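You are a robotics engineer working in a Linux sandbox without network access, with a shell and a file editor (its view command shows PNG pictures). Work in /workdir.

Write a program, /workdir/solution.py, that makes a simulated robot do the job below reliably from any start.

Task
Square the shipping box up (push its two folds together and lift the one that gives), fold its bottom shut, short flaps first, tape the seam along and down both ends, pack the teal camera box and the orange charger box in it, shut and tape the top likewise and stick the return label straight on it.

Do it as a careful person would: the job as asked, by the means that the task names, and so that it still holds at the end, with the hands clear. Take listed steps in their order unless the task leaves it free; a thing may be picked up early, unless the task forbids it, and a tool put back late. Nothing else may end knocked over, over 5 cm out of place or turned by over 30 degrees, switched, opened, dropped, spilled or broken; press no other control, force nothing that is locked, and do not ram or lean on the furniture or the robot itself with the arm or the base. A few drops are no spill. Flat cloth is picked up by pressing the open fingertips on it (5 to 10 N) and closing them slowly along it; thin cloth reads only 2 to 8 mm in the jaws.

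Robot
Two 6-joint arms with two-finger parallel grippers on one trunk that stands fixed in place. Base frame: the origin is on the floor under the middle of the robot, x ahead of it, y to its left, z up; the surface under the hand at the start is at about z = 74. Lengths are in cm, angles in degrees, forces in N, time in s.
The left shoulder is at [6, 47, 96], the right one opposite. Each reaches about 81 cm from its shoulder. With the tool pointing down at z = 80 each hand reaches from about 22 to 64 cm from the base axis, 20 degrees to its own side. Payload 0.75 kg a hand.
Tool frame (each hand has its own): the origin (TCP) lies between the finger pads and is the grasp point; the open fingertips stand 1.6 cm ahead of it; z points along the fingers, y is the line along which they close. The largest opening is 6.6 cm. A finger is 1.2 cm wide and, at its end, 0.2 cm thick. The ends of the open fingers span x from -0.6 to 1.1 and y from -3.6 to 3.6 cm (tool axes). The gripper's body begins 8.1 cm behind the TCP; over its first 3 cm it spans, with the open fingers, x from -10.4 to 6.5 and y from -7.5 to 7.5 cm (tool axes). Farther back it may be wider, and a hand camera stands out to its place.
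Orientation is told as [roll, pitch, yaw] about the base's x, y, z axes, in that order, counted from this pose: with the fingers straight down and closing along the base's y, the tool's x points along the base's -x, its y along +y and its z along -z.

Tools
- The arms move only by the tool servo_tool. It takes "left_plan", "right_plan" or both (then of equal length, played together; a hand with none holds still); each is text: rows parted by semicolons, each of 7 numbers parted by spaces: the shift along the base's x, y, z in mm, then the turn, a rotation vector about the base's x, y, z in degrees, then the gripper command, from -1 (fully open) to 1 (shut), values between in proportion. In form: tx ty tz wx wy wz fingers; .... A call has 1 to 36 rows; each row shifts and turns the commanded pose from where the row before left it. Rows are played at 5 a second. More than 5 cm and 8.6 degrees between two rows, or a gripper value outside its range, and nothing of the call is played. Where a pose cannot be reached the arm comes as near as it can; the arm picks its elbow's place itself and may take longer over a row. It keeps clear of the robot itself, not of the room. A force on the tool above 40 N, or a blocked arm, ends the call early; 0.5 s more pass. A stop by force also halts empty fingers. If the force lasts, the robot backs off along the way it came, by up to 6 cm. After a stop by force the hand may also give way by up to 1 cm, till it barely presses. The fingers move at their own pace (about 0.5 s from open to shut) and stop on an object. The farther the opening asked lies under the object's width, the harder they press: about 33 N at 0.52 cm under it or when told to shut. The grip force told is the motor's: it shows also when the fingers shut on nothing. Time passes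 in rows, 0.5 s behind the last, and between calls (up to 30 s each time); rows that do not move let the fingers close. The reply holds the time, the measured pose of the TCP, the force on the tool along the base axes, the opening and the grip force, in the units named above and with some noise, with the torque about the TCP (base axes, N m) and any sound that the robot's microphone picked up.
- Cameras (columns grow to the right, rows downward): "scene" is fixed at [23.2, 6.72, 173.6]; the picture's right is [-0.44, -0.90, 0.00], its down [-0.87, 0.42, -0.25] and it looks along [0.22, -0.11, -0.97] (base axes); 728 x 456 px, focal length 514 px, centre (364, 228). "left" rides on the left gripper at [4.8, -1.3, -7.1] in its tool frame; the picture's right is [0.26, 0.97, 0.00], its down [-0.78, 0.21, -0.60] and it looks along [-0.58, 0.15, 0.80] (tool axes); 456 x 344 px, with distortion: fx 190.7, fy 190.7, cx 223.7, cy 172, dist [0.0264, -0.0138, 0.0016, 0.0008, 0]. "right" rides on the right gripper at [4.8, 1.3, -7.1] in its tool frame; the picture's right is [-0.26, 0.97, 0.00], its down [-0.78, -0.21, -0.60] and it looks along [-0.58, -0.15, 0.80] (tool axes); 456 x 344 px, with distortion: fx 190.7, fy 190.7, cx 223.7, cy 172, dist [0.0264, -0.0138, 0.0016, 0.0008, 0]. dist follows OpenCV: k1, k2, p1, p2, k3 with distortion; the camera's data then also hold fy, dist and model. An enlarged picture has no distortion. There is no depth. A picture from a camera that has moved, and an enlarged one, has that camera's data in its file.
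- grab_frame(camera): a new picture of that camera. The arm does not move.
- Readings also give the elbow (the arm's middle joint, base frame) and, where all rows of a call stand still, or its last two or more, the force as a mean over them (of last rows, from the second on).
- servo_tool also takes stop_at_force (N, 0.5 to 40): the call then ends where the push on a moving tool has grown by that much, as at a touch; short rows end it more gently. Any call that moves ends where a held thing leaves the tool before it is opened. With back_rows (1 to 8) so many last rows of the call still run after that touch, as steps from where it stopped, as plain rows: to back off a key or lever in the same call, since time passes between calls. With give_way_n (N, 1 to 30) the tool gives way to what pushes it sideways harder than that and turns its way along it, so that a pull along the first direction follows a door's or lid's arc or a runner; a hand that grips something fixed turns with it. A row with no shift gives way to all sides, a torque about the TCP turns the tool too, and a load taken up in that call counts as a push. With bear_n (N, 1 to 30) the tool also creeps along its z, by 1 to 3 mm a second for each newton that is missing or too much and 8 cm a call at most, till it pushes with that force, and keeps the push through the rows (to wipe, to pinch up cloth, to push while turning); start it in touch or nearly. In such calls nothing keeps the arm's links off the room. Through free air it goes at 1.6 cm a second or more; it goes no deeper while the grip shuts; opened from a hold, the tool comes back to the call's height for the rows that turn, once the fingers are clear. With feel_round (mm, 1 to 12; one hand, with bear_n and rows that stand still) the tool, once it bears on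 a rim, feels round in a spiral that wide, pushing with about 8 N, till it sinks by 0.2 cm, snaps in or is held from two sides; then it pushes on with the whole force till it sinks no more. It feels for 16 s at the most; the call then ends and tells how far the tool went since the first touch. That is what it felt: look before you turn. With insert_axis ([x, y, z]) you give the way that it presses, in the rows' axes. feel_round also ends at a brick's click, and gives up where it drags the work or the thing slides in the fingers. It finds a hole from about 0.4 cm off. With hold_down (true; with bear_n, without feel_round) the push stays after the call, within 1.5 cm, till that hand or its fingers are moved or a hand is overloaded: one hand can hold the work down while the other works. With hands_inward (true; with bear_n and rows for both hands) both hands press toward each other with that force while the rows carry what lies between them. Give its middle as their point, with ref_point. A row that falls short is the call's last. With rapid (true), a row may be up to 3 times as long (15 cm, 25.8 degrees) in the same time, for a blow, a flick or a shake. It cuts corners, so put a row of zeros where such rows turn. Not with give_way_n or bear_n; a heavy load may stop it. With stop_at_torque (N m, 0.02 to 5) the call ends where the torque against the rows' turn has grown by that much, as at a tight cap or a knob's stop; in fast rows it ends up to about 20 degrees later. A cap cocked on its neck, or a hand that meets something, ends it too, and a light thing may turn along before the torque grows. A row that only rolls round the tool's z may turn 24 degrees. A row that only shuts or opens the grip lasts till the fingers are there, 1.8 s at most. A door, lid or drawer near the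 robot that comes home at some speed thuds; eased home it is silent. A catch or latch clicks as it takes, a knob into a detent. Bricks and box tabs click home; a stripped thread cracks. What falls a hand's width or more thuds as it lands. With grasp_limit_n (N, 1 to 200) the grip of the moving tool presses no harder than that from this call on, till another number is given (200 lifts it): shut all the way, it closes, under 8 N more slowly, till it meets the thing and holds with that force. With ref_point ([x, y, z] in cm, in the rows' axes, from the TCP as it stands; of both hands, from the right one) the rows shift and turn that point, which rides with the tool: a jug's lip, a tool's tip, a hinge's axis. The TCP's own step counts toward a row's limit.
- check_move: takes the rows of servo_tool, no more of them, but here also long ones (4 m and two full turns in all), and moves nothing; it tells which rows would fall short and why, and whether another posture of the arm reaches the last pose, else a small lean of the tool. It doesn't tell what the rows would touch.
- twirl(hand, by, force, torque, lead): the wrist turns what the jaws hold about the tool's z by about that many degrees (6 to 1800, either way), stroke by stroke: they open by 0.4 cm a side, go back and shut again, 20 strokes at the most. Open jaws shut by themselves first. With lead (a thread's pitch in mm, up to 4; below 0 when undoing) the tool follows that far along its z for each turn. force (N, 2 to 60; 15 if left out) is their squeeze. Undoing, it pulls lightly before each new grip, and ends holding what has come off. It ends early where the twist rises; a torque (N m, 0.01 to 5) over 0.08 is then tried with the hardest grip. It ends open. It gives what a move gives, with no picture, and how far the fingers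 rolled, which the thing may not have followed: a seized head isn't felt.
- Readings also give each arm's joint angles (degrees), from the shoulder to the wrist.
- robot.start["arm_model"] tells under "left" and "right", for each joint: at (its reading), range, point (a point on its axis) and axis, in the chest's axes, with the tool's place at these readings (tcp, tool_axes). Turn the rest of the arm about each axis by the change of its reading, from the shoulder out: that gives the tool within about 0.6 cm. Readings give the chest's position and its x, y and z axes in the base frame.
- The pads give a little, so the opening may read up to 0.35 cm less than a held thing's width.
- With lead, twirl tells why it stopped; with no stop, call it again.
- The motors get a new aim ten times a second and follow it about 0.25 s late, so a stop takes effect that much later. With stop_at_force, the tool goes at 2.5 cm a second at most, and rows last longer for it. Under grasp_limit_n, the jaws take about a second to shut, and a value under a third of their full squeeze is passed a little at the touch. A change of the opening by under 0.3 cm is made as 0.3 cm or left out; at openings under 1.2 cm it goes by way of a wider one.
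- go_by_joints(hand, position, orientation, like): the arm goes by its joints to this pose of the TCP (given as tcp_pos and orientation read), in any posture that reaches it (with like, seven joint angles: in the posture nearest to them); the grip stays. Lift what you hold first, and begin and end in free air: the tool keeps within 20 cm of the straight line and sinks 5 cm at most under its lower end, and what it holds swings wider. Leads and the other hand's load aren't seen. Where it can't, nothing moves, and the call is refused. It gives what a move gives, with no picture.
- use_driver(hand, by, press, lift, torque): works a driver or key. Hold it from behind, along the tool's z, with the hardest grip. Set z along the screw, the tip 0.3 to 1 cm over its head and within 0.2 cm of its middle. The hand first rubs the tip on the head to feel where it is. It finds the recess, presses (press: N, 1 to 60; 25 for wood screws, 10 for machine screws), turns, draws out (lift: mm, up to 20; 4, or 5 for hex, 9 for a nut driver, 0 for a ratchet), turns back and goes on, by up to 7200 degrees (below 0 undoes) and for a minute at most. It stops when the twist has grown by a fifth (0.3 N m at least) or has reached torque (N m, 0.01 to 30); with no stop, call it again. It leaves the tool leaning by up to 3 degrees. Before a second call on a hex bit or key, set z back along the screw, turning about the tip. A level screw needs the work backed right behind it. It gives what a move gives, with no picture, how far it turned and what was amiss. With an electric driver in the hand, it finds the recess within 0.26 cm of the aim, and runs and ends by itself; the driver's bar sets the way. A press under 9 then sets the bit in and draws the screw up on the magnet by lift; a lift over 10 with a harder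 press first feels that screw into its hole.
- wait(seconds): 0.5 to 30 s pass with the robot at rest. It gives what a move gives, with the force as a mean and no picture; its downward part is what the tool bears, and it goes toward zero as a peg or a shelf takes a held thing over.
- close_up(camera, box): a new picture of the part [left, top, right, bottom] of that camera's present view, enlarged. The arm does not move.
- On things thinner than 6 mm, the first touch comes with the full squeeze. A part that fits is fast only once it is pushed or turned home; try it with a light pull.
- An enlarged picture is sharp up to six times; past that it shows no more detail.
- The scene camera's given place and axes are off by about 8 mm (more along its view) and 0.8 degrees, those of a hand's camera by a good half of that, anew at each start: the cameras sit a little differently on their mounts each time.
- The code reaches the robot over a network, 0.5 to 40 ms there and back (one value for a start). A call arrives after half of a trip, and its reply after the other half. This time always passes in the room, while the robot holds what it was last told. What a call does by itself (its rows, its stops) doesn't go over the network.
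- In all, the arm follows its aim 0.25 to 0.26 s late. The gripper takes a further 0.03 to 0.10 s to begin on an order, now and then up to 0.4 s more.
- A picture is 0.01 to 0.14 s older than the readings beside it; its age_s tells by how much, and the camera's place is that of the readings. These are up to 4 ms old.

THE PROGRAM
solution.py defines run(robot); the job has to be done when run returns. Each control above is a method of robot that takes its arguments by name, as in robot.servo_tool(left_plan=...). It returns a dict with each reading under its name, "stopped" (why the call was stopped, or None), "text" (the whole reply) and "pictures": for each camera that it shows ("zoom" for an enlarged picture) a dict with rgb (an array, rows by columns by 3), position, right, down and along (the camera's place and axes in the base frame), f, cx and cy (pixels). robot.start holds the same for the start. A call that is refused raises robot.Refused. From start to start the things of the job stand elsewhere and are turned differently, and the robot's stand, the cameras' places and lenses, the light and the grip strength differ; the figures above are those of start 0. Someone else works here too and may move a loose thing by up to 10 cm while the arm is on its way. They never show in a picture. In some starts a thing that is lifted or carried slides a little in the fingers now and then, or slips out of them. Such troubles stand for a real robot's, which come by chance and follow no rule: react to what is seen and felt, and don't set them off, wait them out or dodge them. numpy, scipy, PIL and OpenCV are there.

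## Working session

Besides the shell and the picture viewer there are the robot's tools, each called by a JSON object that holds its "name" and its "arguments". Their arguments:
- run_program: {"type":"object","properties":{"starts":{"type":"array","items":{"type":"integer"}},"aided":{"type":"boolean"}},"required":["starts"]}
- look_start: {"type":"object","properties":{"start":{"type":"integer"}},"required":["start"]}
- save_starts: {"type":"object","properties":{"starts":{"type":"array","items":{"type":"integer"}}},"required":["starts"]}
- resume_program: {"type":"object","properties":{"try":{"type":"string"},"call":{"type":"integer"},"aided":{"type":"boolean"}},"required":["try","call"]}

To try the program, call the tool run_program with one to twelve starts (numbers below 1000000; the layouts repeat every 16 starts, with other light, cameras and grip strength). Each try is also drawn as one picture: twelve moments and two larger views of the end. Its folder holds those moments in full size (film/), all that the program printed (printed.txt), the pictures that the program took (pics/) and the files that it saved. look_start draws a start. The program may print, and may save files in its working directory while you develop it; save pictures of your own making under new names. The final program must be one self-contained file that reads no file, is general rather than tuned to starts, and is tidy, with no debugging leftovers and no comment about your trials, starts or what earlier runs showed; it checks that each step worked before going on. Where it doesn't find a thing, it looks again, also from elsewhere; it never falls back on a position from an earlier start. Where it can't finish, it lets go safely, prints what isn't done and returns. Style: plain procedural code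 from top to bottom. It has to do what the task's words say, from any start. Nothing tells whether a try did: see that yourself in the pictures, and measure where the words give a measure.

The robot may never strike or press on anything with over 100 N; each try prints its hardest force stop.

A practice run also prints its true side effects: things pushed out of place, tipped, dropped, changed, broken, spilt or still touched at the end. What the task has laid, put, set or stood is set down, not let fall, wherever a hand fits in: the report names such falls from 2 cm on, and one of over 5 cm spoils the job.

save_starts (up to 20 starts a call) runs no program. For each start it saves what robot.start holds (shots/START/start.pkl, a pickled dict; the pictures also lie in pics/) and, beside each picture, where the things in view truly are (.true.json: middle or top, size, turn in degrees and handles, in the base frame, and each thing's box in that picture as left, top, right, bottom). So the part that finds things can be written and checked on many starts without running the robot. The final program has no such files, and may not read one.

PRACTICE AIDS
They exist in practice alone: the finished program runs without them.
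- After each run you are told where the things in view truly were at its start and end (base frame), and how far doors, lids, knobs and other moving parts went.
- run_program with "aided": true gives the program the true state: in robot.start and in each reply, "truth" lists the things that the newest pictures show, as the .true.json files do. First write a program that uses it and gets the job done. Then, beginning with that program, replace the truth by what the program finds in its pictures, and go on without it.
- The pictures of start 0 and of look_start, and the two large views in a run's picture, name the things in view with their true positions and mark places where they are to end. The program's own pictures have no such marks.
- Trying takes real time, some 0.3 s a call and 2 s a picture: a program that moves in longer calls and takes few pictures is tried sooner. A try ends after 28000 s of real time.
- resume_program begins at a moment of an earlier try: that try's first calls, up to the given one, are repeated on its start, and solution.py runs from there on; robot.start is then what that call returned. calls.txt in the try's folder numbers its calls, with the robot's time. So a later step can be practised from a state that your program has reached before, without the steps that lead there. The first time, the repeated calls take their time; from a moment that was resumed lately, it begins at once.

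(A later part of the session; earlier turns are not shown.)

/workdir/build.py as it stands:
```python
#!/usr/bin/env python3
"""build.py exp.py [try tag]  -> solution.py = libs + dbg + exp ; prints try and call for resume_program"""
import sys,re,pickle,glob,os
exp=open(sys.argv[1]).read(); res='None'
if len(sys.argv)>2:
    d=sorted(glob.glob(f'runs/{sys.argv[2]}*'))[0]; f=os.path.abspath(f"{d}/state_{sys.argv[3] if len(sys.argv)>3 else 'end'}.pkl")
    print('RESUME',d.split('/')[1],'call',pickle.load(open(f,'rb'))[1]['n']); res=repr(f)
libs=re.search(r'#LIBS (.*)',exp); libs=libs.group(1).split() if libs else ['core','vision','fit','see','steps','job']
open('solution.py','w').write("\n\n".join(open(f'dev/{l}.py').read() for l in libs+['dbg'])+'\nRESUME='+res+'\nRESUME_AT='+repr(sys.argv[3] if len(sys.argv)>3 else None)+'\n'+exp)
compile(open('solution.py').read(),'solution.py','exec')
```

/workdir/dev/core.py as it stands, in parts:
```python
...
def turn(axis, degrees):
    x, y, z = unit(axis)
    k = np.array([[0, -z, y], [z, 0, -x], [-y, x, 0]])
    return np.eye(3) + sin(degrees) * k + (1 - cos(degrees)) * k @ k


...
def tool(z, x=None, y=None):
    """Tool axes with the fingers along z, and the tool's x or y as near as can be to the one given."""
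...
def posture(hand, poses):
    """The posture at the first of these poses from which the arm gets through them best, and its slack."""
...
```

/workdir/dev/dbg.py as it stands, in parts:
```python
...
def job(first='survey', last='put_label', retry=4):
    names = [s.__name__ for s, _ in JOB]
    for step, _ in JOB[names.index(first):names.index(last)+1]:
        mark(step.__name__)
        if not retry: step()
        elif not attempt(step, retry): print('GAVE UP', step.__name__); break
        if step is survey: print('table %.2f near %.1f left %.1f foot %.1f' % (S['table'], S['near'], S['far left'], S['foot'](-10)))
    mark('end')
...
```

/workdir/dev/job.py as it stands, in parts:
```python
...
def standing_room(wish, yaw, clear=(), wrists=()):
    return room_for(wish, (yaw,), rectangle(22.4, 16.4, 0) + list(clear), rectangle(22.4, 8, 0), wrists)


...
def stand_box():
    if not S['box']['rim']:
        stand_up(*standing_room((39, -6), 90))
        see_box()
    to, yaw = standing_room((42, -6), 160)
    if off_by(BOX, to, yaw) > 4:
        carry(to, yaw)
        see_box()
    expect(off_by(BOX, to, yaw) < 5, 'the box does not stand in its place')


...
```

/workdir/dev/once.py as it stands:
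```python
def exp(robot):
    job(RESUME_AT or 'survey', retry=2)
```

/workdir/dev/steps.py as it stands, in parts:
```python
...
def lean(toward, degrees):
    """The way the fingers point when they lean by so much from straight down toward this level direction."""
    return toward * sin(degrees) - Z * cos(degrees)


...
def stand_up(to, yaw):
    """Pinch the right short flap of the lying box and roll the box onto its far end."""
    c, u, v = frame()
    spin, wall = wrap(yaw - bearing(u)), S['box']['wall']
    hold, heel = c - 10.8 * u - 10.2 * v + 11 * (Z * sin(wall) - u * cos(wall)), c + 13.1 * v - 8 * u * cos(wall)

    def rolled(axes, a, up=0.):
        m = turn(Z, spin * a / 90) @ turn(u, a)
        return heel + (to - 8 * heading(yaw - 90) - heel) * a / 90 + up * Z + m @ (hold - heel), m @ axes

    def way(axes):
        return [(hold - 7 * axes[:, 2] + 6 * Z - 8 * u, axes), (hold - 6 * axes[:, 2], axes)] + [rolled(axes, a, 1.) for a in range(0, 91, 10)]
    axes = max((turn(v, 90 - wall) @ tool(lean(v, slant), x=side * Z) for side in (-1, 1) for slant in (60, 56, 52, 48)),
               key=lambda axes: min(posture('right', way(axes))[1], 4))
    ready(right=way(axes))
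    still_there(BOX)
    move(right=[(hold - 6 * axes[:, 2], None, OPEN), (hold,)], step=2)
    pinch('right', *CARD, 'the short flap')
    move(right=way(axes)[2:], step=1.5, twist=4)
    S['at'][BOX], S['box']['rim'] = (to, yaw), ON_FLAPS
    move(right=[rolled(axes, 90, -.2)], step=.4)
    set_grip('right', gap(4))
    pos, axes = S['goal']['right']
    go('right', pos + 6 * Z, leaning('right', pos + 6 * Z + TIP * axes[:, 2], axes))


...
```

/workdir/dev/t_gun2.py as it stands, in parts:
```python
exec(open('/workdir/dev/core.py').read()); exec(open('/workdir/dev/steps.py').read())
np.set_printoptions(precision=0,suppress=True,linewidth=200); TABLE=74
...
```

```bash
cd /workdir && python3 - <<'E'
p='/workdir/dev/steps.py'; s=open(p).read()
s=s.replace("""    axes = max((turn(v, 90 - wall) @ tool(lean(v, slant), x=side * Z) for side in (-1, 1) for slant in (60, 56, 52, 48)),
               key=lambda axes: min(posture('right', way(axes))[1], 4))""","""    axes = max((turn(v, (90 - wall) * part) @ tool(lean(v, slant), x=-Z) for part in (1, .6, .2) for slant in (60, 56, 52, 48, 44)),
               key=lambda axes: min(posture('right', way(axes))[1], 6))""")
open(p,'w').write(s)
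p='/workdir/dev/job.py'; s=open(p).read()
s=s.replace("stand_up(*standing_room((39, -6), 90))","stand_up(*standing_room((39, -6), 83))")
open(p,'w').write(s)
E
python3 build.py dev/once.py; ./d 2 8 9 13 | sed 's/\[0\] tape [TF][a-z]*[^g]*grip 30//g'; cat dev/vision.py
```

```text
 2 t=1179      slide_flat/ slide_flat/ turn_over: L label 0.5 
 8 t=1200      slide_flat/ slide_flat/ crack_walls: L other arm 1.6; turn_over: L label 0.6 
 9 t=1175      slide_flat/ slide_flat/ crack_walls: R other arm 1.7; crack_walls: L other arm 1.3; push_folds: R gun 0.0; turn_over: L label 0.2; spread_long_flaps/pinch_long_flaps: L other arm 1.3; spread_long_flaps/pinch_long_flaps: R other arm 1.6; spread_long_flaps: L other arm 2.0; spread_long_flaps: R other arm 2.0; spread_long_flaps: right fast -53.8 
 13 t=1168      slide_flat/drag_flat: left LIMIT1 -4.3; slide_flat/ slide_flat/ crack_walls: R table 0.8; push_folds: L table 0.2 
LEAFLET = np.array([72., -12., 87.])        # the back of the table, where the leaflet stands
FACING = np.array([-.81, 0, .59])
VIEWS = ((40, 12, 118, -165), (34, 44, 114, 75), (42, 42, 112, -105), (42, 0, 104, 30), (38, 8, 96, -150), (38, 16, 96, 0))


# ---------------------------------------------------------------- cameras

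def turned(vector):
    return Rotation.from_rotvec(vector, degrees=True).as_matrix()


def camera_of(picture):
    return np.array(picture['position'], float), np.column_stack([picture['right'], picture['down'], picture['along']])


def placed(shot, offset, mount):
    """A camera's true place and axes, given the errors of its arm's joint readings and of its mount."""
    eye, axes = shot['told']
    eye, axes = eye + axes @ mount[:3], axes @ turned(mount[3:])
    if shot['camera'] == 'scene':
        return eye, axes
    true, read = (chain(shot['camera'], shot['arms'][shot['camera']][0] + error)[2:] for error in (offset, 0))
    m = true[1] @ read[1].T
    return true[0] + m @ (eye - read[0]), m @ axes


def project(shot, points):
    """The pixels and the depths of these points."""
    d = (points - shot['eye']) @ shot['axes']
    return d[..., :2] / np.maximum(d[..., 2:], 1.) * shot['f'] + shot['middle'], d[..., 2]


def rays(shot, pixels):
    return np.column_stack([(pixels - shot['middle']) / shot['f'], np.ones(len(pixels))]) @ shot['axes'].T


def as_shot(camera, picture, told):
    shot = dict(camera=camera, told=told, rgb=picture['rgb'], f=picture['f'], middle=np.array([picture['cx'], picture['cy']]) - .5)
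    shot['arms'] = {hand: (joints(hand) - S['offset'][hand], S['now'][hand + '_width']) for hand in HANDS}
    shot['eye'], shot['axes'] = placed(shot, S['offset'].get(camera), S['mount'][camera])
    return shot


def look(camera, point, radius):
    """An enlarged picture of what lies within radius of this point; None where the camera doesn't face it."""
    whole = S['cameras'][camera]
    eye, axes = camera_of(whole)
    if camera in HANDS:
        (pos, m), (first_pos, first_m) = reading(camera), reading(camera, S['first'])
        eye, axes = pos + m @ first_m.T @ (eye - first_pos), m @ first_m.T @ axes
    pixel, depth = project(as_shot(camera, whole, (eye, axes)), point)
    size = np.array(whole['rgb'].shape[1::-1])
    if depth < 5 or (pixel < 0).any() or (pixel > size).any():
        return None
    half = size * np.clip(radius * whole['f'] / depth / size[1], 1 / 12, .5)
    pixel = np.clip(pixel, half, size - half)
    picture = call('close_up', camera=camera, box=[int(k) for k in np.round([*(pixel - half), *(pixel + half)])])['pictures']['zoom']
    return dict(as_shot(camera, picture, camera_of(picture)), scale=picture['f'] / depth)


def aimed(way, roll, aside=12):
    """Tool axes that put what lies this way into the part of the hand's picture that is clear of the fingers."""
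    return turn(way, roll) @ tool(way, y=Z) @ turn(Y, aside)


def peer(hand, point, vantage=HOME):
    """From high up, turn a hand's camera toward this point."""
    park(hand)
    now = S['joints'][hand]
    wrist = chain(hand, np.append(vantage, now[3:]))[0][3]
    choices = [q for roll in range(0, 360, 20) for axes in [aimed(point - wrist, roll, 4)]
               for q in solve(hand, wrist + WRIST * axes[:, 2], axes) if slack(q) > 8]
    q = min(choices, key=lambda q: np.abs(q - now).sum() + 100 * (q[4] * now[4] < 0 or abs(q[3] - now[3]) > 100))
    swing(hand, q)
    glide(**{hand: q})


# ---------------------------------------------------------------- calibration

def on_leaflet(shot, size=(880, 640), scale=10):
    """The picture in grey, the picture as if taken square to the leaflet, and the mapping from the second to the first."""
    across = unit(np.cross(Z, FACING))
    down = np.cross(across, FACING)
    lens = np.array([[shot['f'], 0, shot['middle'][0]], [0, shot['f'], shot['middle'][1]], [0, 0, 1]])
    corner = LEAFLET - (across * size[0] + down * size[1]) / 2 / scale
    mapping = lens @ shot['axes'].T @ np.column_stack([across / scale, down / scale, corner - shot['eye']])
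    grey = cv2.cvtColor(shot['rgb'], cv2.COLOR_RGB2GRAY)
    return grey, cv2.warpPerspective(grey, mapping, size, flags=cv2.INTER_CUBIC | cv2.WARP_INVERSE_MAP), mapping


def detail(grey):
    smooth = cv2.GaussianBlur(grey.astype(np.float32), (0, 0), 1)
    fine = smooth - cv2.GaussianBlur(smooth, (0, 0), 6)
    return np.clip(128 + 50 * fine / np.sqrt(cv2.GaussianBlur(fine * fine, (0, 0), 10) + 20), 0, 255).astype(np.uint8)


def match_leaflet(shots):
    """Find the same points of the leaflet in the pictures: gives the best picture and (other, its pixels, the other's)."""
    greys, flats, mappings = zip(*map(on_leaflet, shots))
    features = [cv2.SIFT_create(1500).detectAndCompute(flat, None) for flat in flats]

    def pair(i, j):
        if i == j or min(len(features[i][0]), len(features[j][0])) < 20:
            return None, []
        good = [a for a, b in cv2.BFMatcher().knnMatch(features[i][1], features[j][1], 2) if a.distance < .8 * b.distance]
        if len(good) < 20:
            return None, []
        here = np.float32([features[i][0][k.queryIdx].pt for k in good])
        mapping, fits = cv2.findHomography(here, np.float32([features[j][0][k.trainIdx].pt for k in good]), cv2.RANSAC, 2.5)
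        return mapping, here[fits[:, 0] > 0]
    richest = sorted((i for i, shot in enumerate(shots) if shot['camera'] in HANDS), key=lambda i: -len(features[i][0]))[:4]
    pairs = {i: [pair(i, j) for j in range(len(shots))] for i in richest}
    best = max(pairs, key=lambda i: sum(len(points) ** .5 for _, points in pairs[i]))
    sharp, matches = detail(flats[best]), []
    for j, (mapping, points) in enumerate(pairs[best]):
        if len(points) < 20:
            continue
        mapping = mappings[j] @ mapping
        inside = cv2.fillConvexPoly(np.zeros_like(sharp), cv2.convexHull(points.astype(np.int32)), 1)
        corners = cv2.goodFeaturesToTrack(sharp, 300, .05, 10, mask=inside, blockSize=7)
        if corners is None or len(corners) < 30:
            continue
        for _ in range(2):
            other = detail(cv2.warpPerspective(greys[j], mapping, sharp.shape[::-1], flags=cv2.INTER_CUBIC | cv2.WARP_INVERSE_MAP))
            moved = cv2.calcOpticalFlowPyrLK(sharp, other, corners, None, winSize=(21, 21), maxLevel=1)[0]
            change, fits = cv2.findHomography(corners, moved, cv2.RANSAC, .8)
            mapping = mapping if change is None else mapping @ change
        kept = corners[fits[:, 0] > 0]
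        if len(kept) >= max(30, .4 * len(corners)):
            kept = kept[np.linspace(0, len(kept) - 1, 30).astype(int)]
            matches.append((shots[j], *(cv2.perspectiveTransform(kept, m)[:, 0].astype(float) for m in (mappings[best], mapping))))
    return shots[best], matches


def adjust(first, matches):
    """The errors of the joints' zero points and of the cameras' mounts that make the pictures agree.

    Gives them, with the points seen on the leaflet and the misfit in pixels."""
    shots, cameras = [first] + [match[0] for match in matches], (*HANDS, 'scene')
    spread = np.array([[1.5, 1, 1, 4, 4, 4]] * 2 + [[.3, .3, .7, .4, .4, .4]] * 2 + [[.6, .6, 1.4, .6, .6, .6], [20, 1, 1, 1, 1, 1]]
                      + [[.08, .08, .08, .15, .15, .2]] * len(shots))

    def misfits(scaled):
        errors = scaled.reshape(-1, 6) * spread
        seen = []
        for shot, play in zip(shots, errors[6:]):
            k = cameras.index(shot['camera'])
            eye, axes = placed(shot, errors[k] + play, errors[2 + k])
            seen.append(dict(shot, eye=eye, axes=axes))
        shift, swing_, tilt = errors[5, :3]
        normal = FACING + swing_ * Y + tilt * np.cross(Y, FACING)
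        ways = rays(seen[0], np.concatenate([match[1] for match in matches]))
        points = seen[0]['eye'] + ways * ((LEAFLET + shift * X - seen[0]['eye']) @ normal / (ways @ normal))[:, None]
        return np.array([project(shot, part)[0] - match[2] for shot, part, match in zip(seen[1:], np.split(points, len(matches)), matches)]), points
    scaled = optimize.least_squares(lambda k: np.append(k, misfits(k)[0] / .08), np.zeros(spread.size), method='lm', xtol=1e-4, ftol=1e-4).x
    errors, (misfit, points) = scaled.reshape(-1, 6) * spread, misfits(scaled)
    return dict(zip(HANDS, errors[:2])), dict(zip(cameras, errors[2:5])), points, misfit.std()


def calibrate():
    """Look at the leaflet from many postures, and learn from that where the hands and the cameras truly are."""
    def facing(hand, x, y, z, roll):
        tip = np.array([x, SIDE[hand] * y, z])
        axes = aimed(LEAFLET - tip, SIDE[hand] * roll)
        return solve(hand, at_tip(tip, axes), axes)[0]
    park(*HANDS)
    shots = [look('scene', LEAFLET, 27)]
    for views in (VIEWS, VIEWS[::-1]):
        for k, (left, right) in enumerate(zip(views, views[::-1])):
            glide(left=facing('left', *left), right=facing('right', *right))
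            call('wait', seconds=.5)
            shots += [look(camera, LEAFLET, 27) for camera in (*HANDS, 'scene')[:3 if views != VIEWS and k % 2 else 2]]
        park(*HANDS)
        first, matches = match_leaflet([shot for shot in shots if shot])
        cameras = [first['camera']] + [match[0]['camera'] for match in matches]
        if 'scene' in cameras and min(map(cameras.count, HANDS)) >= 5:
            offsets, mounts, points, misfit = adjust(first, matches)
            if misfit < .6:
                S['offset'], S['mount'], S['leaflet'] = offsets, mounts, points
                for hand in HANDS:
                    S['joints'][hand] = S['joints'][hand] + offsets[hand]
                    S['goal'][hand] = chain(hand, S['joints'][hand])[2:]
                return [dict(shot, **dict(zip(('eye', 'axes'), placed(shot, offsets.get(shot['camera']), mounts[shot['camera']]))))
                        for shot in shots if shot]
    raise Amiss('the leaflet cannot be made out')
```

```bash
cd /workdir && grep -H "^real\|MARK end" runs/116_*/log.txt; python3 build.py dev/once.py
```

```text
runs/116_start13/log.txt:MARK end 461 t=944
runs/116_start13/log.txt:real 968
runs/116_start19/log.txt:MARK end 853 t=1721
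runs/116_start19/log.txt:real 1654
runs/116_start2/log.txt:MARK end 403 t=629
runs/116_start2/log.txt:real 576
runs/116_start24/log.txt:MARK end 299 t=478
runs/116_start24/log.txt:real 437
runs/116_start25/log.txt:MARK end 406 t=847
runs/116_start25/log.txt:real 900
runs/116_start5/log.txt:MARK end 943 t=1947
runs/116_start5/log.txt:real 1794
```

{"name": "run_program", "arguments": {"starts": [13,25,2,24,1,6], "aided": true}}

```text
start 13: the program ran to its end; ended at 853 s after 445 calls; force stops 0; side effects: parcel left bottom is still touched; parcel back bottom is still touched; picture: runs/117_start13/film.png
truly, at the start (base frame, cm): teal camera box middle [46.2, 13.9, 76.1], turned 179.0 degrees; shipping box inside top [45.3, -10.2, 82.3], turned -94.0 degrees; orange charger box middle [33.9, 19.7, 75.7], turned -175.0 degrees; return label middle [61.1, 14.5, 81.5], turned -89.0 degrees; shipping box left bottom flap middle [41.2, -6.9, 74.8], turned to 0.0 degrees (shut 90.0, open 0.0); shipping box front bottom flap middle [40.6, -9.9, 74.2], turned to 0.0 degrees (shut 90.0, open 0.0); shipping box back bottom flap middle [39.5, -25.8, 75.1], turned to 0.0 degrees (shut 90.0, open 0.0); shipping box left wall middle [50.0, -7.5, 74.8], turned to 2.0 degrees (shut 90.0, open 0.0); shipping box back wall middle [48.6, -26.4, 75.1], turned to 178.0 degrees (shut 90.0, open 0.0); label feeder middle [63.7, 14.5, 77.7], turned -89.0 degrees; shipping box left top flap middle [58.7, -8.1, 74.8], turned to 0.0 degrees (shut 90.0, open 0.0); shipping box front top flap middle [58.9, -11.1, 74.2], turned to 0.0 degrees (shut 90.0, open 0.0)
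truly, at the end (base frame, cm): shipping box middle [41.2, -7.6, 87.1], turned 13.0 degrees; teal camera box middle [44.3, 28.4, 76.1], turned -91.0 degrees; orange charger box middle [36.4, 28.8, 75.7], turned -91.0 degrees; return label middle [61.1, 14.5, 81.5], turned -89.0 degrees; shipping box left bottom flap middle [32.7, -1.4, 91.2], turned to 99.3 degrees (shut 90.0, open 0.0); shipping box front bottom flap middle [41.0, -6.7, 96.2], turned to 13.6 degrees (shut 90.0, open 0.0); shipping box left wall middle [28.8, -2.1, 87.1], turned to 87.6 degrees (shut 90.0, open 0.0); shipping box back bottom flap middle [39.1, 4.5, 92.2], turned to 90.4 degrees (shut 90.0, open 0.0); shipping box right bottom flap middle [46.6, 2.2, 91.4], turned to 95.3 degrees (shut 90.0, open 0.0); shipping box back wall middle [38.2, 8.4, 87.1], turned to 92.4 degrees (shut 90.0, open 0.0); shipping box front top flap middle [41.2, -7.6, 78.0], turned to 0.6 degrees (shut 90.0, open 0.0); shipping box left top flap middle [28.9, -2.1, 78.4], turned to 1.0 degrees (shut 90.0, open 0.0); shipping box right wall middle [50.6, 2.9, 87.1], turned to 87.6 degrees (shut 90.0, open 0.0); shipping box back top flap middle [38.2, 8.1, 78.0], turned to 4.6 degrees (shut 90.0, open 0.0); label feeder middle [63.7, 14.5, 77.7], turned -89.0 degrees
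truly, parts that move: shipping box left bottom flap turns from 90 (shut) to 0 (open) degrees: 0 at the start, -1.6 to 143.3 on the way, 99.3 at the end; shipping box front bottom flap turns from 90 (shut) to 0 (open) degrees: 0 at the start, -1.8 to 33.5 on the way, 13.6 at the end; shipping box back bottom flap turns from 90 (shut) to 0 (open) degrees: 0 at the start, -153.3 to 90.4 on the way, 90.4 at the end; shipping box left wall turns from 90 (shut) to 0 (open) degrees: 2 at the start, 2 to 135 on the way, 87.6 at the end; shipping box back wall turns from 90 (shut) to 0 (open) degrees: 178 at the start, 45 to 178 on the way, 92.4 at the end; shipping box left top flap turns from 90 (shut) to 0 (open) degrees: 0 at the start, -0.3 to 1.2 on the way, 1 at the end; shipping box front top flap turns from 90 (shut) to 0 (open) degrees: 0 at the start, -0.7 to 3.2 on the way, 0.6 at the end; shipping box back top flap turns from 90 (shut) to 0 (open) degrees: 0 at the start, 0 to 5.1 on the way, 4.6 at the end

start 25: the program ran to its end; ended at 969 s after 511 calls; force stops 1, the hardest at 40 N; side effects: parcel back bottom is still touched; parcel left bottom is still touched; picture: runs/117_start25/film.png
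truly, at the start (base frame, cm): shipping box middle [36.7, -11.5, 74.2], turned -85.0 degrees; teal camera box middle [40.5, 18.5, 76.1], turned -85.0 degrees; shipping box inside top [32.2, -11.9, 82.3], turned -85.0 degrees; orange charger box middle [29.1, 12.0, 75.7], turned 62.0 degrees; return label middle [50.8, 15.1, 81.5], turned -116.0 degrees; shipping box left wall middle [36.4, -8.5, 74.8], turned to 2.0 degrees (shut 90.0, open 0.0); shipping box left bottom flap middle [27.7, -9.3, 74.8], turned to 0.0 degrees (shut 90.0, open 0.0); shipping box front bottom flap middle [27.6, -12.3, 74.2], turned to 0.0 degrees (shut 90.0, open 0.0); shipping box left top flap middle [45.1, -7.8, 74.8], turned to 0.0 degrees (shut 90.0, open 0.0); shipping box front top flap middle [45.8, -10.7, 74.2], turned to 0.0 degrees (shut 90.0, open 0.0); shipping box back wall middle [38.1, -27.4, 75.1], turned to 178.0 degrees (shut 90.0, open 0.0); shipping box back bottom flap middle [29.0, -28.2, 75.1], turned to 0.0 degrees (shut 90.0, open 0.0); label feeder middle [53.1, 14.0, 77.7], turned -116.0 degrees; shipping box back top flap middle [47.2, -26.6, 75.1], turned to 0.0 degrees (shut 90.0, open 0.0); shipping box leaflet middle [65.9, -16.7, 87.3], turned -90.0 degrees; red tape gun middle [44.9, -47.2, 76.9], turned 1.0 degrees
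truly, at the end (base frame, cm): shipping box middle [32.7, -1.1, 87.2], turned -27.0 degrees; teal camera box middle [36.9, 27.7, 76.1], turned -91.0 degrees; orange charger box middle [45.9, 30.7, 75.7], turned 90.0 degrees; return label middle [50.8, 15.5, 81.5], turned -117.0 degrees; shipping box front bottom flap middle [33.1, -0.3, 96.2], turned to 12.8 degrees (shut 90.0, open 0.0); shipping box left bottom flap middle [30.2, 9.2, 91.7], turned to 91.3 degrees (shut 90.0, open 0.0); shipping box back bottom flap middle [38.7, 9.6, 92.3], turned to 88.3 degrees (shut 90.0, open 0.0); shipping box right bottom flap middle [43.0, 2.9, 91.5], turned to 93.9 degrees (shut 90.0, open 0.0); shipping box left wall middle [26.7, 11.2, 87.1], turned to 88.4 degrees (shut 90.0, open 0.0); shipping box back wall middle [40.5, 13.2, 87.1], turned to 91.6 degrees (shut 90.0, open 0.0); shipping box front top flap middle [32.7, -1.1, 78.0], turned to 0.7 degrees (shut 90.0, open 0.0); shipping box right wall middle [46.6, 1.0, 87.1], turned to 88.4 degrees (shut 90.0, open 0.0); shipping box left top flap middle [26.6, 11.2, 78.4], turned to -0.2 degrees (shut 90.0, open 0.0); shipping box back top flap middle [40.4, 13.0, 78.0], turned to 3.9 degrees (shut 90.0, open 0.0); shipping box right top flap middle [46.6, 0.9, 78.4], turned to 0.1 degrees (shut 90.0, open 0.0); label feeder middle [53.1, 14.3, 77.7], turned -117.0 degrees
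truly, parts that move: shipping box left wall turns from 90 (shut) to 0 (open) degrees: 2 at the start, 2 to 131.3 on the way, 88.4 at the end; shipping box left bottom flap turns from 90 (shut) to 0 (open) degrees: 0 at the start, -2.8 to 143.5 on the way, 91.3 at the end; shipping box front bottom flap turns from 90 (shut) to 0 (open) degrees: 0 at the start, -1.9 to 31.7 on the way, 12.8 at the end; shipping box left top flap turns from 90 (shut) to 0 (open) degrees: 0 at the start, -0.3 to 0.3 on the way, -0.2 at the end; shipping box front top flap turns from 90 (shut) to 0 (open) degrees: 0 at the start, -0.4 to 2.8 on the way, 0.7 at the end; shipping box back wall turns from 90 (shut) to 0 (open) degrees: 178 at the start, 48.7 to 178 on the way, 91.6 at the end; shipping box back bottom flap turns from 90 (shut) to 0 (open) degrees: 0 at the start, -153.3 to 90.4 on the way, 88.3 at the end; shipping box back top flap turns from 90 (shut) to 0 (open) degrees: 0 at the start, -2.9 to 10 on the way, 3.9 at the end

start 2: the program ran to its end; ended at 985 s after 526 calls; force stops 1, the hardest at 42 N; side effects: parcel back bottom is still touched; picture: runs/117_start2/film.png
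truly, at the start (base frame, cm): shipping box middle [46.9, -13.6, 74.2], turned -74.0 degrees; teal camera box middle [41.2, 13.5, 76.1], turned 98.0 degrees; shipping box inside top [42.6, -14.8, 82.3], turned -74.0 degrees; orange charger box middle [32.4, 10.2, 75.7], turned 99.0 degrees; return label middle [51.9, 14.9, 81.5], turned -114.0 degrees; shipping box front bottom flap middle [38.1, -16.1, 74.2], turned to 0.0 degrees (shut 90.0, open 0.0); shipping box left bottom flap middle [37.7, -13.1, 74.8], turned to 0.0 degrees (shut 90.0, open 0.0); shipping box back bottom flap middle [42.5, -31.5, 75.1], turned to 0.0 degrees (shut 90.0, open 0.0); shipping box left wall middle [46.1, -10.7, 74.8], turned to 2.0 degrees (shut 90.0, open 0.0); shipping box back wall middle [51.3, -28.9, 75.1], turned to 178.0 degrees (shut 90.0, open 0.0); shipping box left top flap middle [54.5, -8.2, 74.8], turned to 0.0 degrees (shut 90.0, open 0.0); shipping box front top flap middle [55.7, -11.0, 74.2], turned to 0.0 degrees (shut 90.0, open 0.0); shipping box back top flap middle [60.1, -26.4, 75.1], turned to 0.0 degrees (shut 90.0, open 0.0); label feeder middle [54.2, 13.9, 77.7], turned -114.0 degrees
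truly, at the end (base frame, cm): shipping box middle [34.4, -4.6, 87.1], turned -8.0 degrees; teal camera box middle [35.6, 28.3, 76.1], turned 91.0 degrees; shipping box inside top [35.6, 3.5, 91.6], turned -8.0 degrees; orange charger box middle [44.2, 30.2, 75.7], turned 90.0 degrees; return label middle [51.9, 14.9, 81.5], turned -114.0 degrees; shipping box left bottom flap middle [28.4, 4.6, 91.8], turned to 90.1 degrees (shut 90.0, open 0.0); shipping box back bottom flap middle [35.8, 7.6, 92.2], turned to 90.3 degrees (shut 90.0, open 0.0); shipping box front bottom flap middle [34.8, -2.0, 95.2], turned to 41.1 degrees (shut 90.0, open 0.0); shipping box left wall middle [24.4, 5.1, 87.1], turned to 91.2 degrees (shut 90.0, open 0.0); shipping box back wall middle [36.4, 11.6, 87.1], turned to 88.8 degrees (shut 90.0, open 0.0); shipping box right bottom flap middle [42.5, 2.4, 91.7], turned to 91.1 degrees (shut 90.0, open 0.0); shipping box left top flap middle [24.4, 5.1, 78.4], turned to -0.1 degrees (shut 90.0, open 0.0); shipping box right wall middle [46.5, 1.9, 87.1], turned to 91.2 degrees (shut 90.0, open 0.0); shipping box back top flap middle [36.4, 11.7, 78.0], turned to -0.6 degrees (shut 90.0, open 0.0); shipping box front top flap middle [34.5, -4.2, 78.0], turned to 5.7 degrees (shut 90.0, open 0.0); shipping box right top flap middle [46.4, 1.9, 78.4], turned to 0.9 degrees (shut 90.0, open 0.0)
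truly, parts that move: shipping box front bottom flap turns from 90 (shut) to 0 (open) degrees: 0 at the start, -1.1 to 76.8 on the way, 41.1 at the end; shipping box left bottom flap turns from 90 (shut) to 0 (open) degrees: 0 at the start, -0.6 to 138.9 on the way, 90.1 at the end; shipping box back bottom flap turns from 90 (shut) to 0 (open) degrees: 0 at the start, -155.7 to 90.3 on the way, 90.3 at the end; shipping box left wall turns from 90 (shut) to 0 (open) degrees: 2 at the start, 2 to 131.8 on the way, 91.2 at the end; shipping box back wall turns from 90 (shut) to 0 (open) degrees: 178 at the start, 48.2 to 178 on the way, 88.8 at the end; shipping box left top flap turns from 90 (shut) to 0 (open) degrees: 0 at the start, -0.2 to 0 on the way, -0.1 at the end; shipping box front top flap turns from 90 (shut) to 0 (open) degrees: 0 at the start, -1.5 to 5.7 on the way, 5.7 at the end; shipping box back top flap turns from 90 (shut) to 0 (open) degrees: 0 at the start, -0.6 to 5.5 on the way, -0.6 at the end

start 24: the program ran to its end; ended at 2291 s after 1121 calls; force stops 0; side effects: none; picture: runs/117_start24/film.png
truly, at the start (base frame, cm): shipping box middle [41.5, -21.5, 74.2], turned -90.0 degrees; teal camera box middle [39.5, 7.5, 76.1], turned -90.0 degrees; shipping box inside top [37.0, -21.5, 82.3], turned -90.0 degrees; orange charger box middle [31.6, 2.5, 75.7], turned -109.0 degrees; return label middle [53.9, 7.5, 81.5], turned -90.0 degrees; shipping box back wall middle [41.5, -37.5, 75.1], turned to 178.0 degrees (shut 90.0, open 0.0); shipping box back top flap middle [50.6, -37.5, 75.1], turned to 0.0 degrees (shut 90.0, open 0.0); shipping box back bottom flap middle [32.4, -37.5, 75.1], turned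 to 0.0 degrees (shut 90.0, open 0.0); label feeder middle [56.5, 7.5, 77.7], turned -90.0 degrees; red tape gun middle [44.5, -60.5, 76.9], turned 10.0 degrees; shipping box left bottom flap middle [32.8, -18.5, 74.8], turned to 0.0 degrees (shut 90.0, open 0.0); shipping box front top flap middle [50.6, -21.5, 74.2], turned to 0.0 degrees (shut 90.0, open 0.0); shipping box left wall middle [41.5, -18.5, 74.8], turned to 2.0 degrees (shut 90.0, open 0.0); shipping box left top flap middle [50.2, -18.5, 74.8], turned to 0.0 degrees (shut 90.0, open 0.0); shipping box front bottom flap middle [32.4, -21.5, 74.2], turned to 0.0 degrees (shut 90.0, open 0.0); shipping box leaflet middle [73.5, -25.5, 87.3], turned -90.0 degrees
truly, at the end (base frame, cm): shipping box middle [43.9, -19.0, 79.2], turned 174.0 degrees; teal camera box middle [38.9, -11.6, 76.8], turned -93.0 degrees; shipping box inside top [44.8, -10.9, 74.8], turned 174.0 degrees; orange charger box middle [45.8, -11.9, 76.2], turned -95.0 degrees; return label middle [45.5, 6.8, 74.0], turned -92.0 degrees; shipping box front top flap middle [44.4, -15.0, 84.3], turned to 90.3 degrees (shut 90.0, open 0.0); shipping box right top flap middle [37.6, -10.1, 83.9], turned to 90.0 degrees (shut 90.0, open 0.0); shipping box back top flap middle [45.0, -6.8, 84.3], turned to 89.8 degrees (shut 90.0, open 0.0); shipping box right wall middle [33.6, -9.7, 79.2], turned to 89.1 degrees (shut 90.0, open 0.0); shipping box left top flap middle [51.8, -11.7, 83.9], turned to 90.3 degrees (shut 90.0, open 0.0)
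truly, parts that move: shipping box back wall turns from 90 (shut) to 0 (open) degrees: 178 at the start, 45.4 to 178 on the way, 90.9 at the end; shipping box back top flap turns from 90 (shut) to 0 (open) degrees: 0 at the start, -34.3 to 90.3 on the way, 89.8 at the end; shipping box back bottom flap turns from 90 (shut) to 0 (open) degrees: 0 at the start, -145.6 to 90.3 on the way, 90 at the end; shipping box left bottom flap turns from 90 (shut) to 0 (open) degrees: 0 at the start, -3.6 to 144.5 on the way, 89.7 at the end; shipping box front top flap turns from 90 (shut) to 0 (open) degrees: 0 at the start, -34.5 to 90.3 on the way, 90.3 at the end; shipping box left wall turns from 90 (shut) to 0 (open) degrees: 2 at the start, 2 to 134.6 on the way, 89.1 at the end; shipping box left top flap turns from 90 (shut) to 0 (open) degrees: 0 at the start, -0.5 to 148.7 on the way, 90.3 at the end; shipping box front bottom flap turns from 90 (shut) to 0 (open) degrees: 0 at the start, -0.4 to 90.4 on the way, 90 at the end

start 1: the program ran to its end; ended at 888 s after 465 calls; force stops 1, the hardest at 40 N; side effects: parcel left bottom is still touched; parcel back bottom is still touched; picture: runs/117_start1/film.png
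truly, at the start (base frame, cm): teal camera box middle [51.5, 8.2, 76.1], turned -76.0 degrees; shipping box inside top [49.1, -13.5, 82.3], turned -111.0 degrees; orange charger box middle [40.6, 10.9, 75.7], turned 138.0 degrees; return label middle [65.1, 12.1, 81.5], turned -85.0 degrees; shipping box back bottom flap middle [39.0, -26.8, 75.1], turned to 0.0 degrees (shut 90.0, open 0.0); shipping box front bottom flap middle [44.7, -11.9, 74.2], turned to 0.0 degrees (shut 90.0, open 0.0); shipping box left bottom flap middle [46.1, -9.2, 74.8], turned to 0.0 degrees (shut 90.0, open 0.0); shipping box back wall middle [47.6, -30.1, 75.1], turned to 178.0 degrees (shut 90.0, open 0.0); shipping box left wall middle [54.3, -12.3, 74.8], turned to 2.0 degrees (shut 90.0, open 0.0); shipping box back top flap middle [56.1, -33.3, 75.1], turned to 0.0 degrees (shut 90.0, open 0.0); shipping box front top flap middle [61.8, -18.4, 74.2], turned to 0.0 degrees (shut 90.0, open 0.0); shipping box left top flap middle [62.5, -15.4, 74.8], turned to 0.0 degrees (shut 90.0, open 0.0); label feeder middle [67.7, 12.3, 77.7], turned -85.0 degrees; red tape gun middle [53.0, -53.4, 76.9], turned 11.0 degrees
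truly, at the end (base frame, cm): shipping box middle [38.6, -2.0, 87.2], turned 4.0 degrees; teal camera box middle [45.3, 27.6, 76.1], turned -90.0 degrees; orange charger box middle [37.4, 27.6, 75.7], turned 90.0 degrees; return label middle [65.1, 12.1, 81.5], turned -85.0 degrees; shipping box left bottom flap middle [31.3, 5.5, 91.2], turned to 99.1 degrees (shut 90.0, open 0.0); shipping box front bottom flap middle [38.5, -1.1, 96.2], turned to 13.7 degrees (shut 90.0, open 0.0); shipping box back bottom flap middle [38.5, 10.3, 92.2], turned to 90.3 degrees (shut 90.0, open 0.0); shipping box left wall middle [27.3, 5.4, 87.1], turned to 87.6 degrees (shut 90.0, open 0.0); shipping box right bottom flap middle [45.5, 6.8, 91.8], turned to 90.7 degrees (shut 90.0, open 0.0); shipping box back wall middle [38.3, 14.3, 87.2], turned to 92.4 degrees (shut 90.0, open 0.0); shipping box front top flap middle [38.7, -2.1, 78.1], turned to 0.1 degrees (shut 90.0, open 0.0); shipping box left top flap middle [27.3, 5.4, 78.4], turned to -0.5 degrees (shut 90.0, open 0.0); shipping box right top flap middle [49.7, 6.8, 78.5], turned to -0.6 degrees (shut 90.0, open 0.0); label feeder middle [67.7, 12.3, 77.7], turned -85.0 degrees
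truly, parts that move: shipping box back bottom flap turns from 90 (shut) to 0 (open) degrees: 0 at the start, -154.8 to 90.3 on the way, 90.3 at the end; shipping box front bottom flap turns from 90 (shut) to 0 (open) degrees: 0 at the start, -1.6 to 33.8 on the way, 13.7 at the end; shipping box left bottom flap turns from 90 (shut) to 0 (open) degrees: 0 at the start, -0.8 to 145 on the way, 99.1 at the end; shipping box back wall turns from 90 (shut) to 0 (open) degrees: 178 at the start, 45 to 178 on the way, 92.4 at the end; shipping box left wall turns from 90 (shut) to 0 (open) degrees: 2 at the start, 2 to 135 on the way, 87.6 at the end; shipping box back top flap turns from 90 (shut) to 0 (open) degrees: 0 at the start, 0 to 5.1 on the way, 5.1 at the end; shipping box front top flap turns from 90 (shut) to 0 (open) degrees: 0 at the start, -1.9 to 3.5 on the way, 0.1 at the end; shipping box left top flap turns from 90 (shut) to 0 (open) degrees: 0 at the start, -0.6 to 0 on the way, -0.5 at the end

start 6: the program ran to its end; ended at 857 s after 449 calls; force stops 0; side effects: parcel left bottom is still touched; parcel back bottom is still touched; picture: runs/117_start6/film.png
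truly, at the start (base frame, cm): teal camera box middle [42.5, 23.0, 76.1], turned -7.0 degrees; shipping box inside top [42.4, -8.5, 82.3], turned -110.0 degrees; orange charger box middle [34.0, 11.5, 75.7], turned 100.0 degrees; return label middle [57.9, 18.6, 81.5], turned -100.0 degrees; shipping box front bottom flap middle [38.0, -6.9, 74.2], turned to 0.0 degrees (shut 90.0, open 0.0); shipping box back bottom flap middle [32.6, -21.9, 75.1], turned to 0.0 degrees (shut 90.0, open 0.0); shipping box left bottom flap middle [39.4, -4.2, 74.8], turned to 0.0 degrees (shut 90.0, open 0.0); shipping box back wall middle [41.2, -25.0, 75.1], turned to 178.0 degrees (shut 90.0, open 0.0); shipping box left wall middle [47.6, -7.1, 74.8], turned to 2.0 degrees (shut 90.0, open 0.0); shipping box front top flap middle [55.2, -13.1, 74.2], turned to 0.0 degrees (shut 90.0, open 0.0); shipping box back top flap middle [49.8, -28.1, 75.1], turned to 0.0 degrees (shut 90.0, open 0.0); shipping box left top flap middle [55.8, -10.1, 74.8], turned to 0.0 degrees (shut 90.0, open 0.0); shipping box leaflet middle [71.1, -15.5, 87.3], turned -99.0 degrees; label feeder middle [60.5, 18.1, 77.7], turned -100.0 degrees; red tape gun middle [43.8, -51.4, 76.9], turned -3.0 degrees
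truly, at the end (base frame, cm): shipping box middle [35.4, -1.5, 87.2], turned 7.0 degrees; teal camera box middle [35.5, 28.6, 76.1], turned 90.0 degrees; shipping box inside top [34.4, 6.6, 91.6], turned 7.0 degrees; orange charger box middle [43.8, 28.5, 75.7], turned 90.0 degrees; return label middle [57.9, 18.6, 81.5], turned -100.0 degrees; shipping box left bottom flap middle [27.6, 5.6, 91.2], turned to 98.6 degrees (shut 90.0, open 0.0); shipping box front bottom flap middle [35.3, -0.5, 96.2], turned to 13.9 degrees (shut 90.0, open 0.0); shipping box left wall middle [23.6, 5.3, 87.1], turned to 87.6 degrees (shut 90.0, open 0.0); shipping box back bottom flap middle [34.5, 10.8, 92.4], turned to 87.7 degrees (shut 90.0, open 0.0); shipping box right bottom flap middle [41.8, 7.7, 91.8], turned to 90.6 degrees (shut 90.0, open 0.0); shipping box back wall middle [34.0, 14.8, 87.1], turned to 92.4 degrees (shut 90.0, open 0.0); shipping box front top flap middle [35.4, -1.5, 78.0], turned to 0.6 degrees (shut 90.0, open 0.0); shipping box left top flap middle [23.6, 5.3, 78.4], turned to -0.3 degrees (shut 90.0, open 0.0); shipping box back top flap middle [34.1, 14.4, 78.0], turned to 5.5 degrees (shut 90.0, open 0.0); shipping box right top flap middle [45.8, 8.0, 78.4], turned to -0.2 degrees (shut 90.0, open 0.0); label feeder middle [60.5, 18.1, 77.7], turned -100.0 degrees
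truly, parts that move: shipping box front bottom flap turns from 90 (shut) to 0 (open) degrees: 0 at the start, -2.8 to 34.3 on the way, 13.9 at the end; shipping box back bottom flap turns from 90 (shut) to 0 (open) degrees: 0 at the start, -152.3 to 90.3 on the way, 87.7 at the end; shipping box left bottom flap turns from 90 (shut) to 0 (open) degrees: 0 at the start, -1.3 to 142.1 on the way, 98.6 at the end; shipping box back wall turns from 90 (shut) to 0 (open) degrees: 178 at the start, 46.4 to 178 on the way, 92.4 at the end; shipping box left wall turns from 90 (shut) to 0 (open) degrees: 2 at the start, 2 to 133.6 on the way, 87.6 at the end; shipping box front top flap turns from 90 (shut) to 0 (open) degrees: 0 at the start, -1 to 1.8 on the way, 0.6 at the end; shipping box back top flap turns from 90 (shut) to 0 (open) degrees: 0 at the start, -0.8 to 5.5 on the way, 5.5 at the end; shipping box left top flap turns from 90 (shut) to 0 (open) degrees: 0 at the start, -0.4 to 0 on the way, -0.3 at the end
```

```bash
cd /workdir; ./s 117_start13 14 150; n=$(grep "MARK seal_bottom" runs/117_start13/log.txt | awk '{print $3}'); ./t 117_start13 $((n+5)) $((n+42)) | cut -c1-215
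```

```text
== 117_start13
MARK fold_bottom_short_flaps 334 t=585
[355] saw slr 42.2 -6.1 161 q=0.35/0.92 w88 f-3 9 -84 15 | T c=39.4 -14.2 87.1 y-22 t90 bK=-84 bL=12 bR=14 tL=1 wL=90
[375] saw slr 41.6 -5.5 159 q=0.36/0.93 w88 f-3 93 -84 99 | T c=38.8 -13.8 87.1 y-21 t90 bK=-84 bL=93 bR=96 tL=1 wL=88
MARK seal_bottom 375 t=698
[408] saw s 41.1 -12.6 184 q=0.18/0.75 w88 f90 90 90 90 | T c=41.8 -14.8 87.2 y3 t90 bF=14 bK=78 bL=91 bR=96 tF=1 tK=3 tL=1 wL=88
[410] MISS s 42.0 -14.8 188 q=0.16/0.66 w88 f90 90 90 90 | T c=42.5 -15.1 87.2 y7 t90 bF=14 bK=81 bL=91 bR=96 tF=1 tK=4 tL=1 wL=88
[417] saw sr 41.2 -6.3 188 q=0.30/0.65 w88 f15 90 90 90 | T c=42.4 -14.8 87.2 y7 t90 bF=14 bK=90 bL=102 tK=5 tL=1 wL=88
Trouble: the long flaps are not shut
[425] saw slr 41.3 -3.9 185 q=0.36/0.91 w88 f9 87 30 105 | T c=42.2 -12.9 87.1 y4 t90 bF=14 bK=30 bL=89 bR=96 tK=2 tL=1 wL=88
[437] MISS s 40.2 -5.3 195 q=0.17/0.76 w88 f90 90 90 90 | T c=41.3 -7.9 87.2 y13 t90 bF=14 bK=79 bL=92 bR=95 tF=1 tK=3 tL=1 wL=88
[444] saw sr 38.9 0.7 194 q=0.34/0.79 w88 f12 90 90 90 | T c=41.2 -7.6 87.2 y13 t90 bF=14 bK=90 bL=99 tF=1 tK=5 tL=1 wL=88
Trouble: the long flaps are not shut
GAVE UP seal_bottom
MARK end 444 t=849
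381 pinch_long_flaps:1308 |L p=40.4 9.5 92.7 e=0.0 -0.1 0.1 F=-8 4 4 w=6.59 |R p=39.2 -13.7 97.4 e=0.1 -0.1 -0.1 F=-1 1 4 w=6.57  ||bK=-84 bL=93 bR=96 tK=2 wL=88
382 pinch_long_flaps:1308 |L p=40.6 9.4 92.7 e=0.2 -0.1 0.1 F=-5 3 3 w=0.24 |R p=39.2 -13.7 97.2 e=0.1 -0.1 -0.3 F=-2 -2 2 w=0.22  ||bF=-2 bK=-85 bL=91 bR=96 wL=88
383 pinch_long_flaps:1308 |L p=37.2 3.3 92.7 e=0.2 0.1 0.2 F=2 -0 3 w=0.24 |R p=41.8 -19.3 97.1 e=0.2 0.2 -0.4 F=5 5 6 w=0.22  ||bF=-2 bK=-84 bL=87 bR=96 wL=88
384 shut_bottom:1310 |R p=42.5 -16.1 96.7 e=0.5 -0.2 0.3 F=-6 -11 1 w=0.27  ||bF=34 bK=-82 bL=87 bR=96 wL=89
385 shut_bottom:1312 |R p=42.1 -18.7 97.1 e=0.4 0.0 -0.4 F=8 7 5 w=0.22  ||bF=6 bK=-84 bL=87 bR=96 wL=89
386 shut_bottom:1310 |L p=36.6 -1.8 97.8 e=0.2 -0.1 0.3 F=-7 14 -2 w=0.24  ||bF=7 bK=-7 bL=87 bR=96 wL=88
387 shut_bottom:1312 |L p=37.1 1.3 96.2 e=0.3 -0.1 0.1 F=8 -10 1 w=0.24  ||bF=6 bK=-41 bL=87 bR=96 tF=2 wL=88
388 shut_bottom:1314 |L p=36.2 6.1 101.1 e=0.4 0.1 -0.3 F=8 -8 -2 w=4.54  
389 ready:1315 |L p=45.0 29.5 121.1 e=0.3 0.2 0.1 F=4 -2 -0 w=4.54  
390 ready:1315 |L p=36.1 21.2 131.8 e=0.2 0.1 0.1 F=4 -3 2 w=4.54  
391 ready:1315 |L p=42.0 9.9 99.0 e=-0.0 -0.1 0.3 F=-6 4 2 w=4.54  
392 ready:1315  
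393 reach_long_flap:1315 |L p=41.6 4.0 96.0 e=0.1 -0.0 -0.3 F=0 0 -6 w=0.0  
394 push_long_flaps:1317 |L p=41.4 0.6 98.4 e=0.4 0.2 -0.7 F=2 0 -5 w=0.0  ||bF=7 bK=-20 bL=87 bR=96 wL=88
395 push_long_flaps:1317 |L p=40.1 -5.1 97.7 e=0.7 0.3 -0.0 F=3 -1 6 w=0.0 |R p=42.0 -19.0 97.1 e=0.3 -0.3 -0.4 F=1 1 3 w=0.24  ||bF=6 bK=38 bL=87 bR=96 tF=3 wL=91
396 shut_bottom:1318 |L p=41.5 -0.0 98.8 e=0.6 0.3 -0.7 F=10 -10 -3 w=0.0 |R p=42.0 -19.0 97.1 e=0.3 -0.3 -0.4 F=2 2 3 w=0.22  ||bF=6 bK=9 bL=87 bR=96 tF=2 wL=88
397 shut_bottom:1314 |R p=38.8 -17.5 103.2 e=0.3 0.3 -0.4 F=2 2 -6 w=4.47  ||bF=9 bK=9 bL=87 bR=96 tF=2 wL=88
398 ready:1315 |R p=40.6 -46.8 113.6 e=0.1 0.1 -0.2 F=7 2 6 w=4.47  
399 ready:1315 |R p=50.5 -37.5 127.7 e=0.1 -0.0 -0.2 F=2 0 0 w=4.47  
400 ready:1315  
401 ready:1315 |R p=34.5 -21.5 125.1 e=-0.1 -0.0 0.3 F=3 0 -3 w=4.47  
402 ready:1315 |R p=38.0 -28.2 104.6 e=-0.0 -0.1 0.0 F=0 1 3 w=4.47  
403 ready:1315  
404 reach_long_flap:1315 |R p=38.8 -21.1 99.4 e=0.0 0.1 0.2 F=-8 -2 1 w=0.0  
405 push_long_flaps:1323 |L p=40.9 -4.0 98.7 e=0.3 0.2 -0.0 F=-8 10 0 w=0.0 |R p=39.3 -17.7 98.3 e=0.1 -0.0 0.2 F=-7 -6 0 w=0.0  ||bF=19 bK=33 bL=87 bR=96 wL=88
406 push_long_flaps:1323 |L p=37.0 -6.5 93.5 e=0.2 0.2 -0.1 F=2 -2 10 w=0.0 |R p=41.3 -16.5 93.0 e=-0.0 -0.3 -0.7 F=0 -1 3 w=0.0  ||bF=14 bK=90 bL=91 bR=96 tK=3 wL=88
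407 hold_seam:1324 |L p=36.7 -10.6 93.3 e=0.4 0.2 -0.4 F=2 -0 7 w=0.0  ||bF=14 bK=78 bL=91 bR=96 tK=3 wL=88
409 hold_seam:1324 |L p=36.3 -13.1 93.4 e=0.7 0.4 -0.3 F=3 -2 8 w=0.0  ||42.5 -15.1 87.2 y7 t90 bF=14 bK=81 bL=90 bR=96 tK=4 wL=88
411 hold_seam:1324 |R p=41.9 -24.1 103.7 e=0.0 0.0 0.0 F=2 0 -5 w=0.0  ||42.5 -15.0 87.2 y7 t90 bF=14 bK=82 bL=92 bR=96 tK=4 wL=88
412 hold_seam:1324 |L p=36.2 -12.9 92.5 e=0.6 0.5 -1.2 F=4 -5 11 w=0.0  ||42.5 -14.8 87.2 y7 t90 bF=14 bK=90 bL=101 bR=96 tK=5 wL=88
413 see:1764 |R p=37.7 -22.9 123.3 e=-0.0 0.0 0.3 F=2 -0 -4 w=0.0  ||42.5 -14.8 87.2 y7 t90 bF=14 bK=90 bL=102 bR=96 tK=5 wL=88
414 see:1764 |R p=35.6 -30.4 113.7 e=0.0 0.1 0.5 F=5 1 2 w=0.0  ||42.4 -14.8 87.2 y7 t90 bF=14 bK=90 bL=102 bR=96 tK=5 wL=88
415 see:1764  
```

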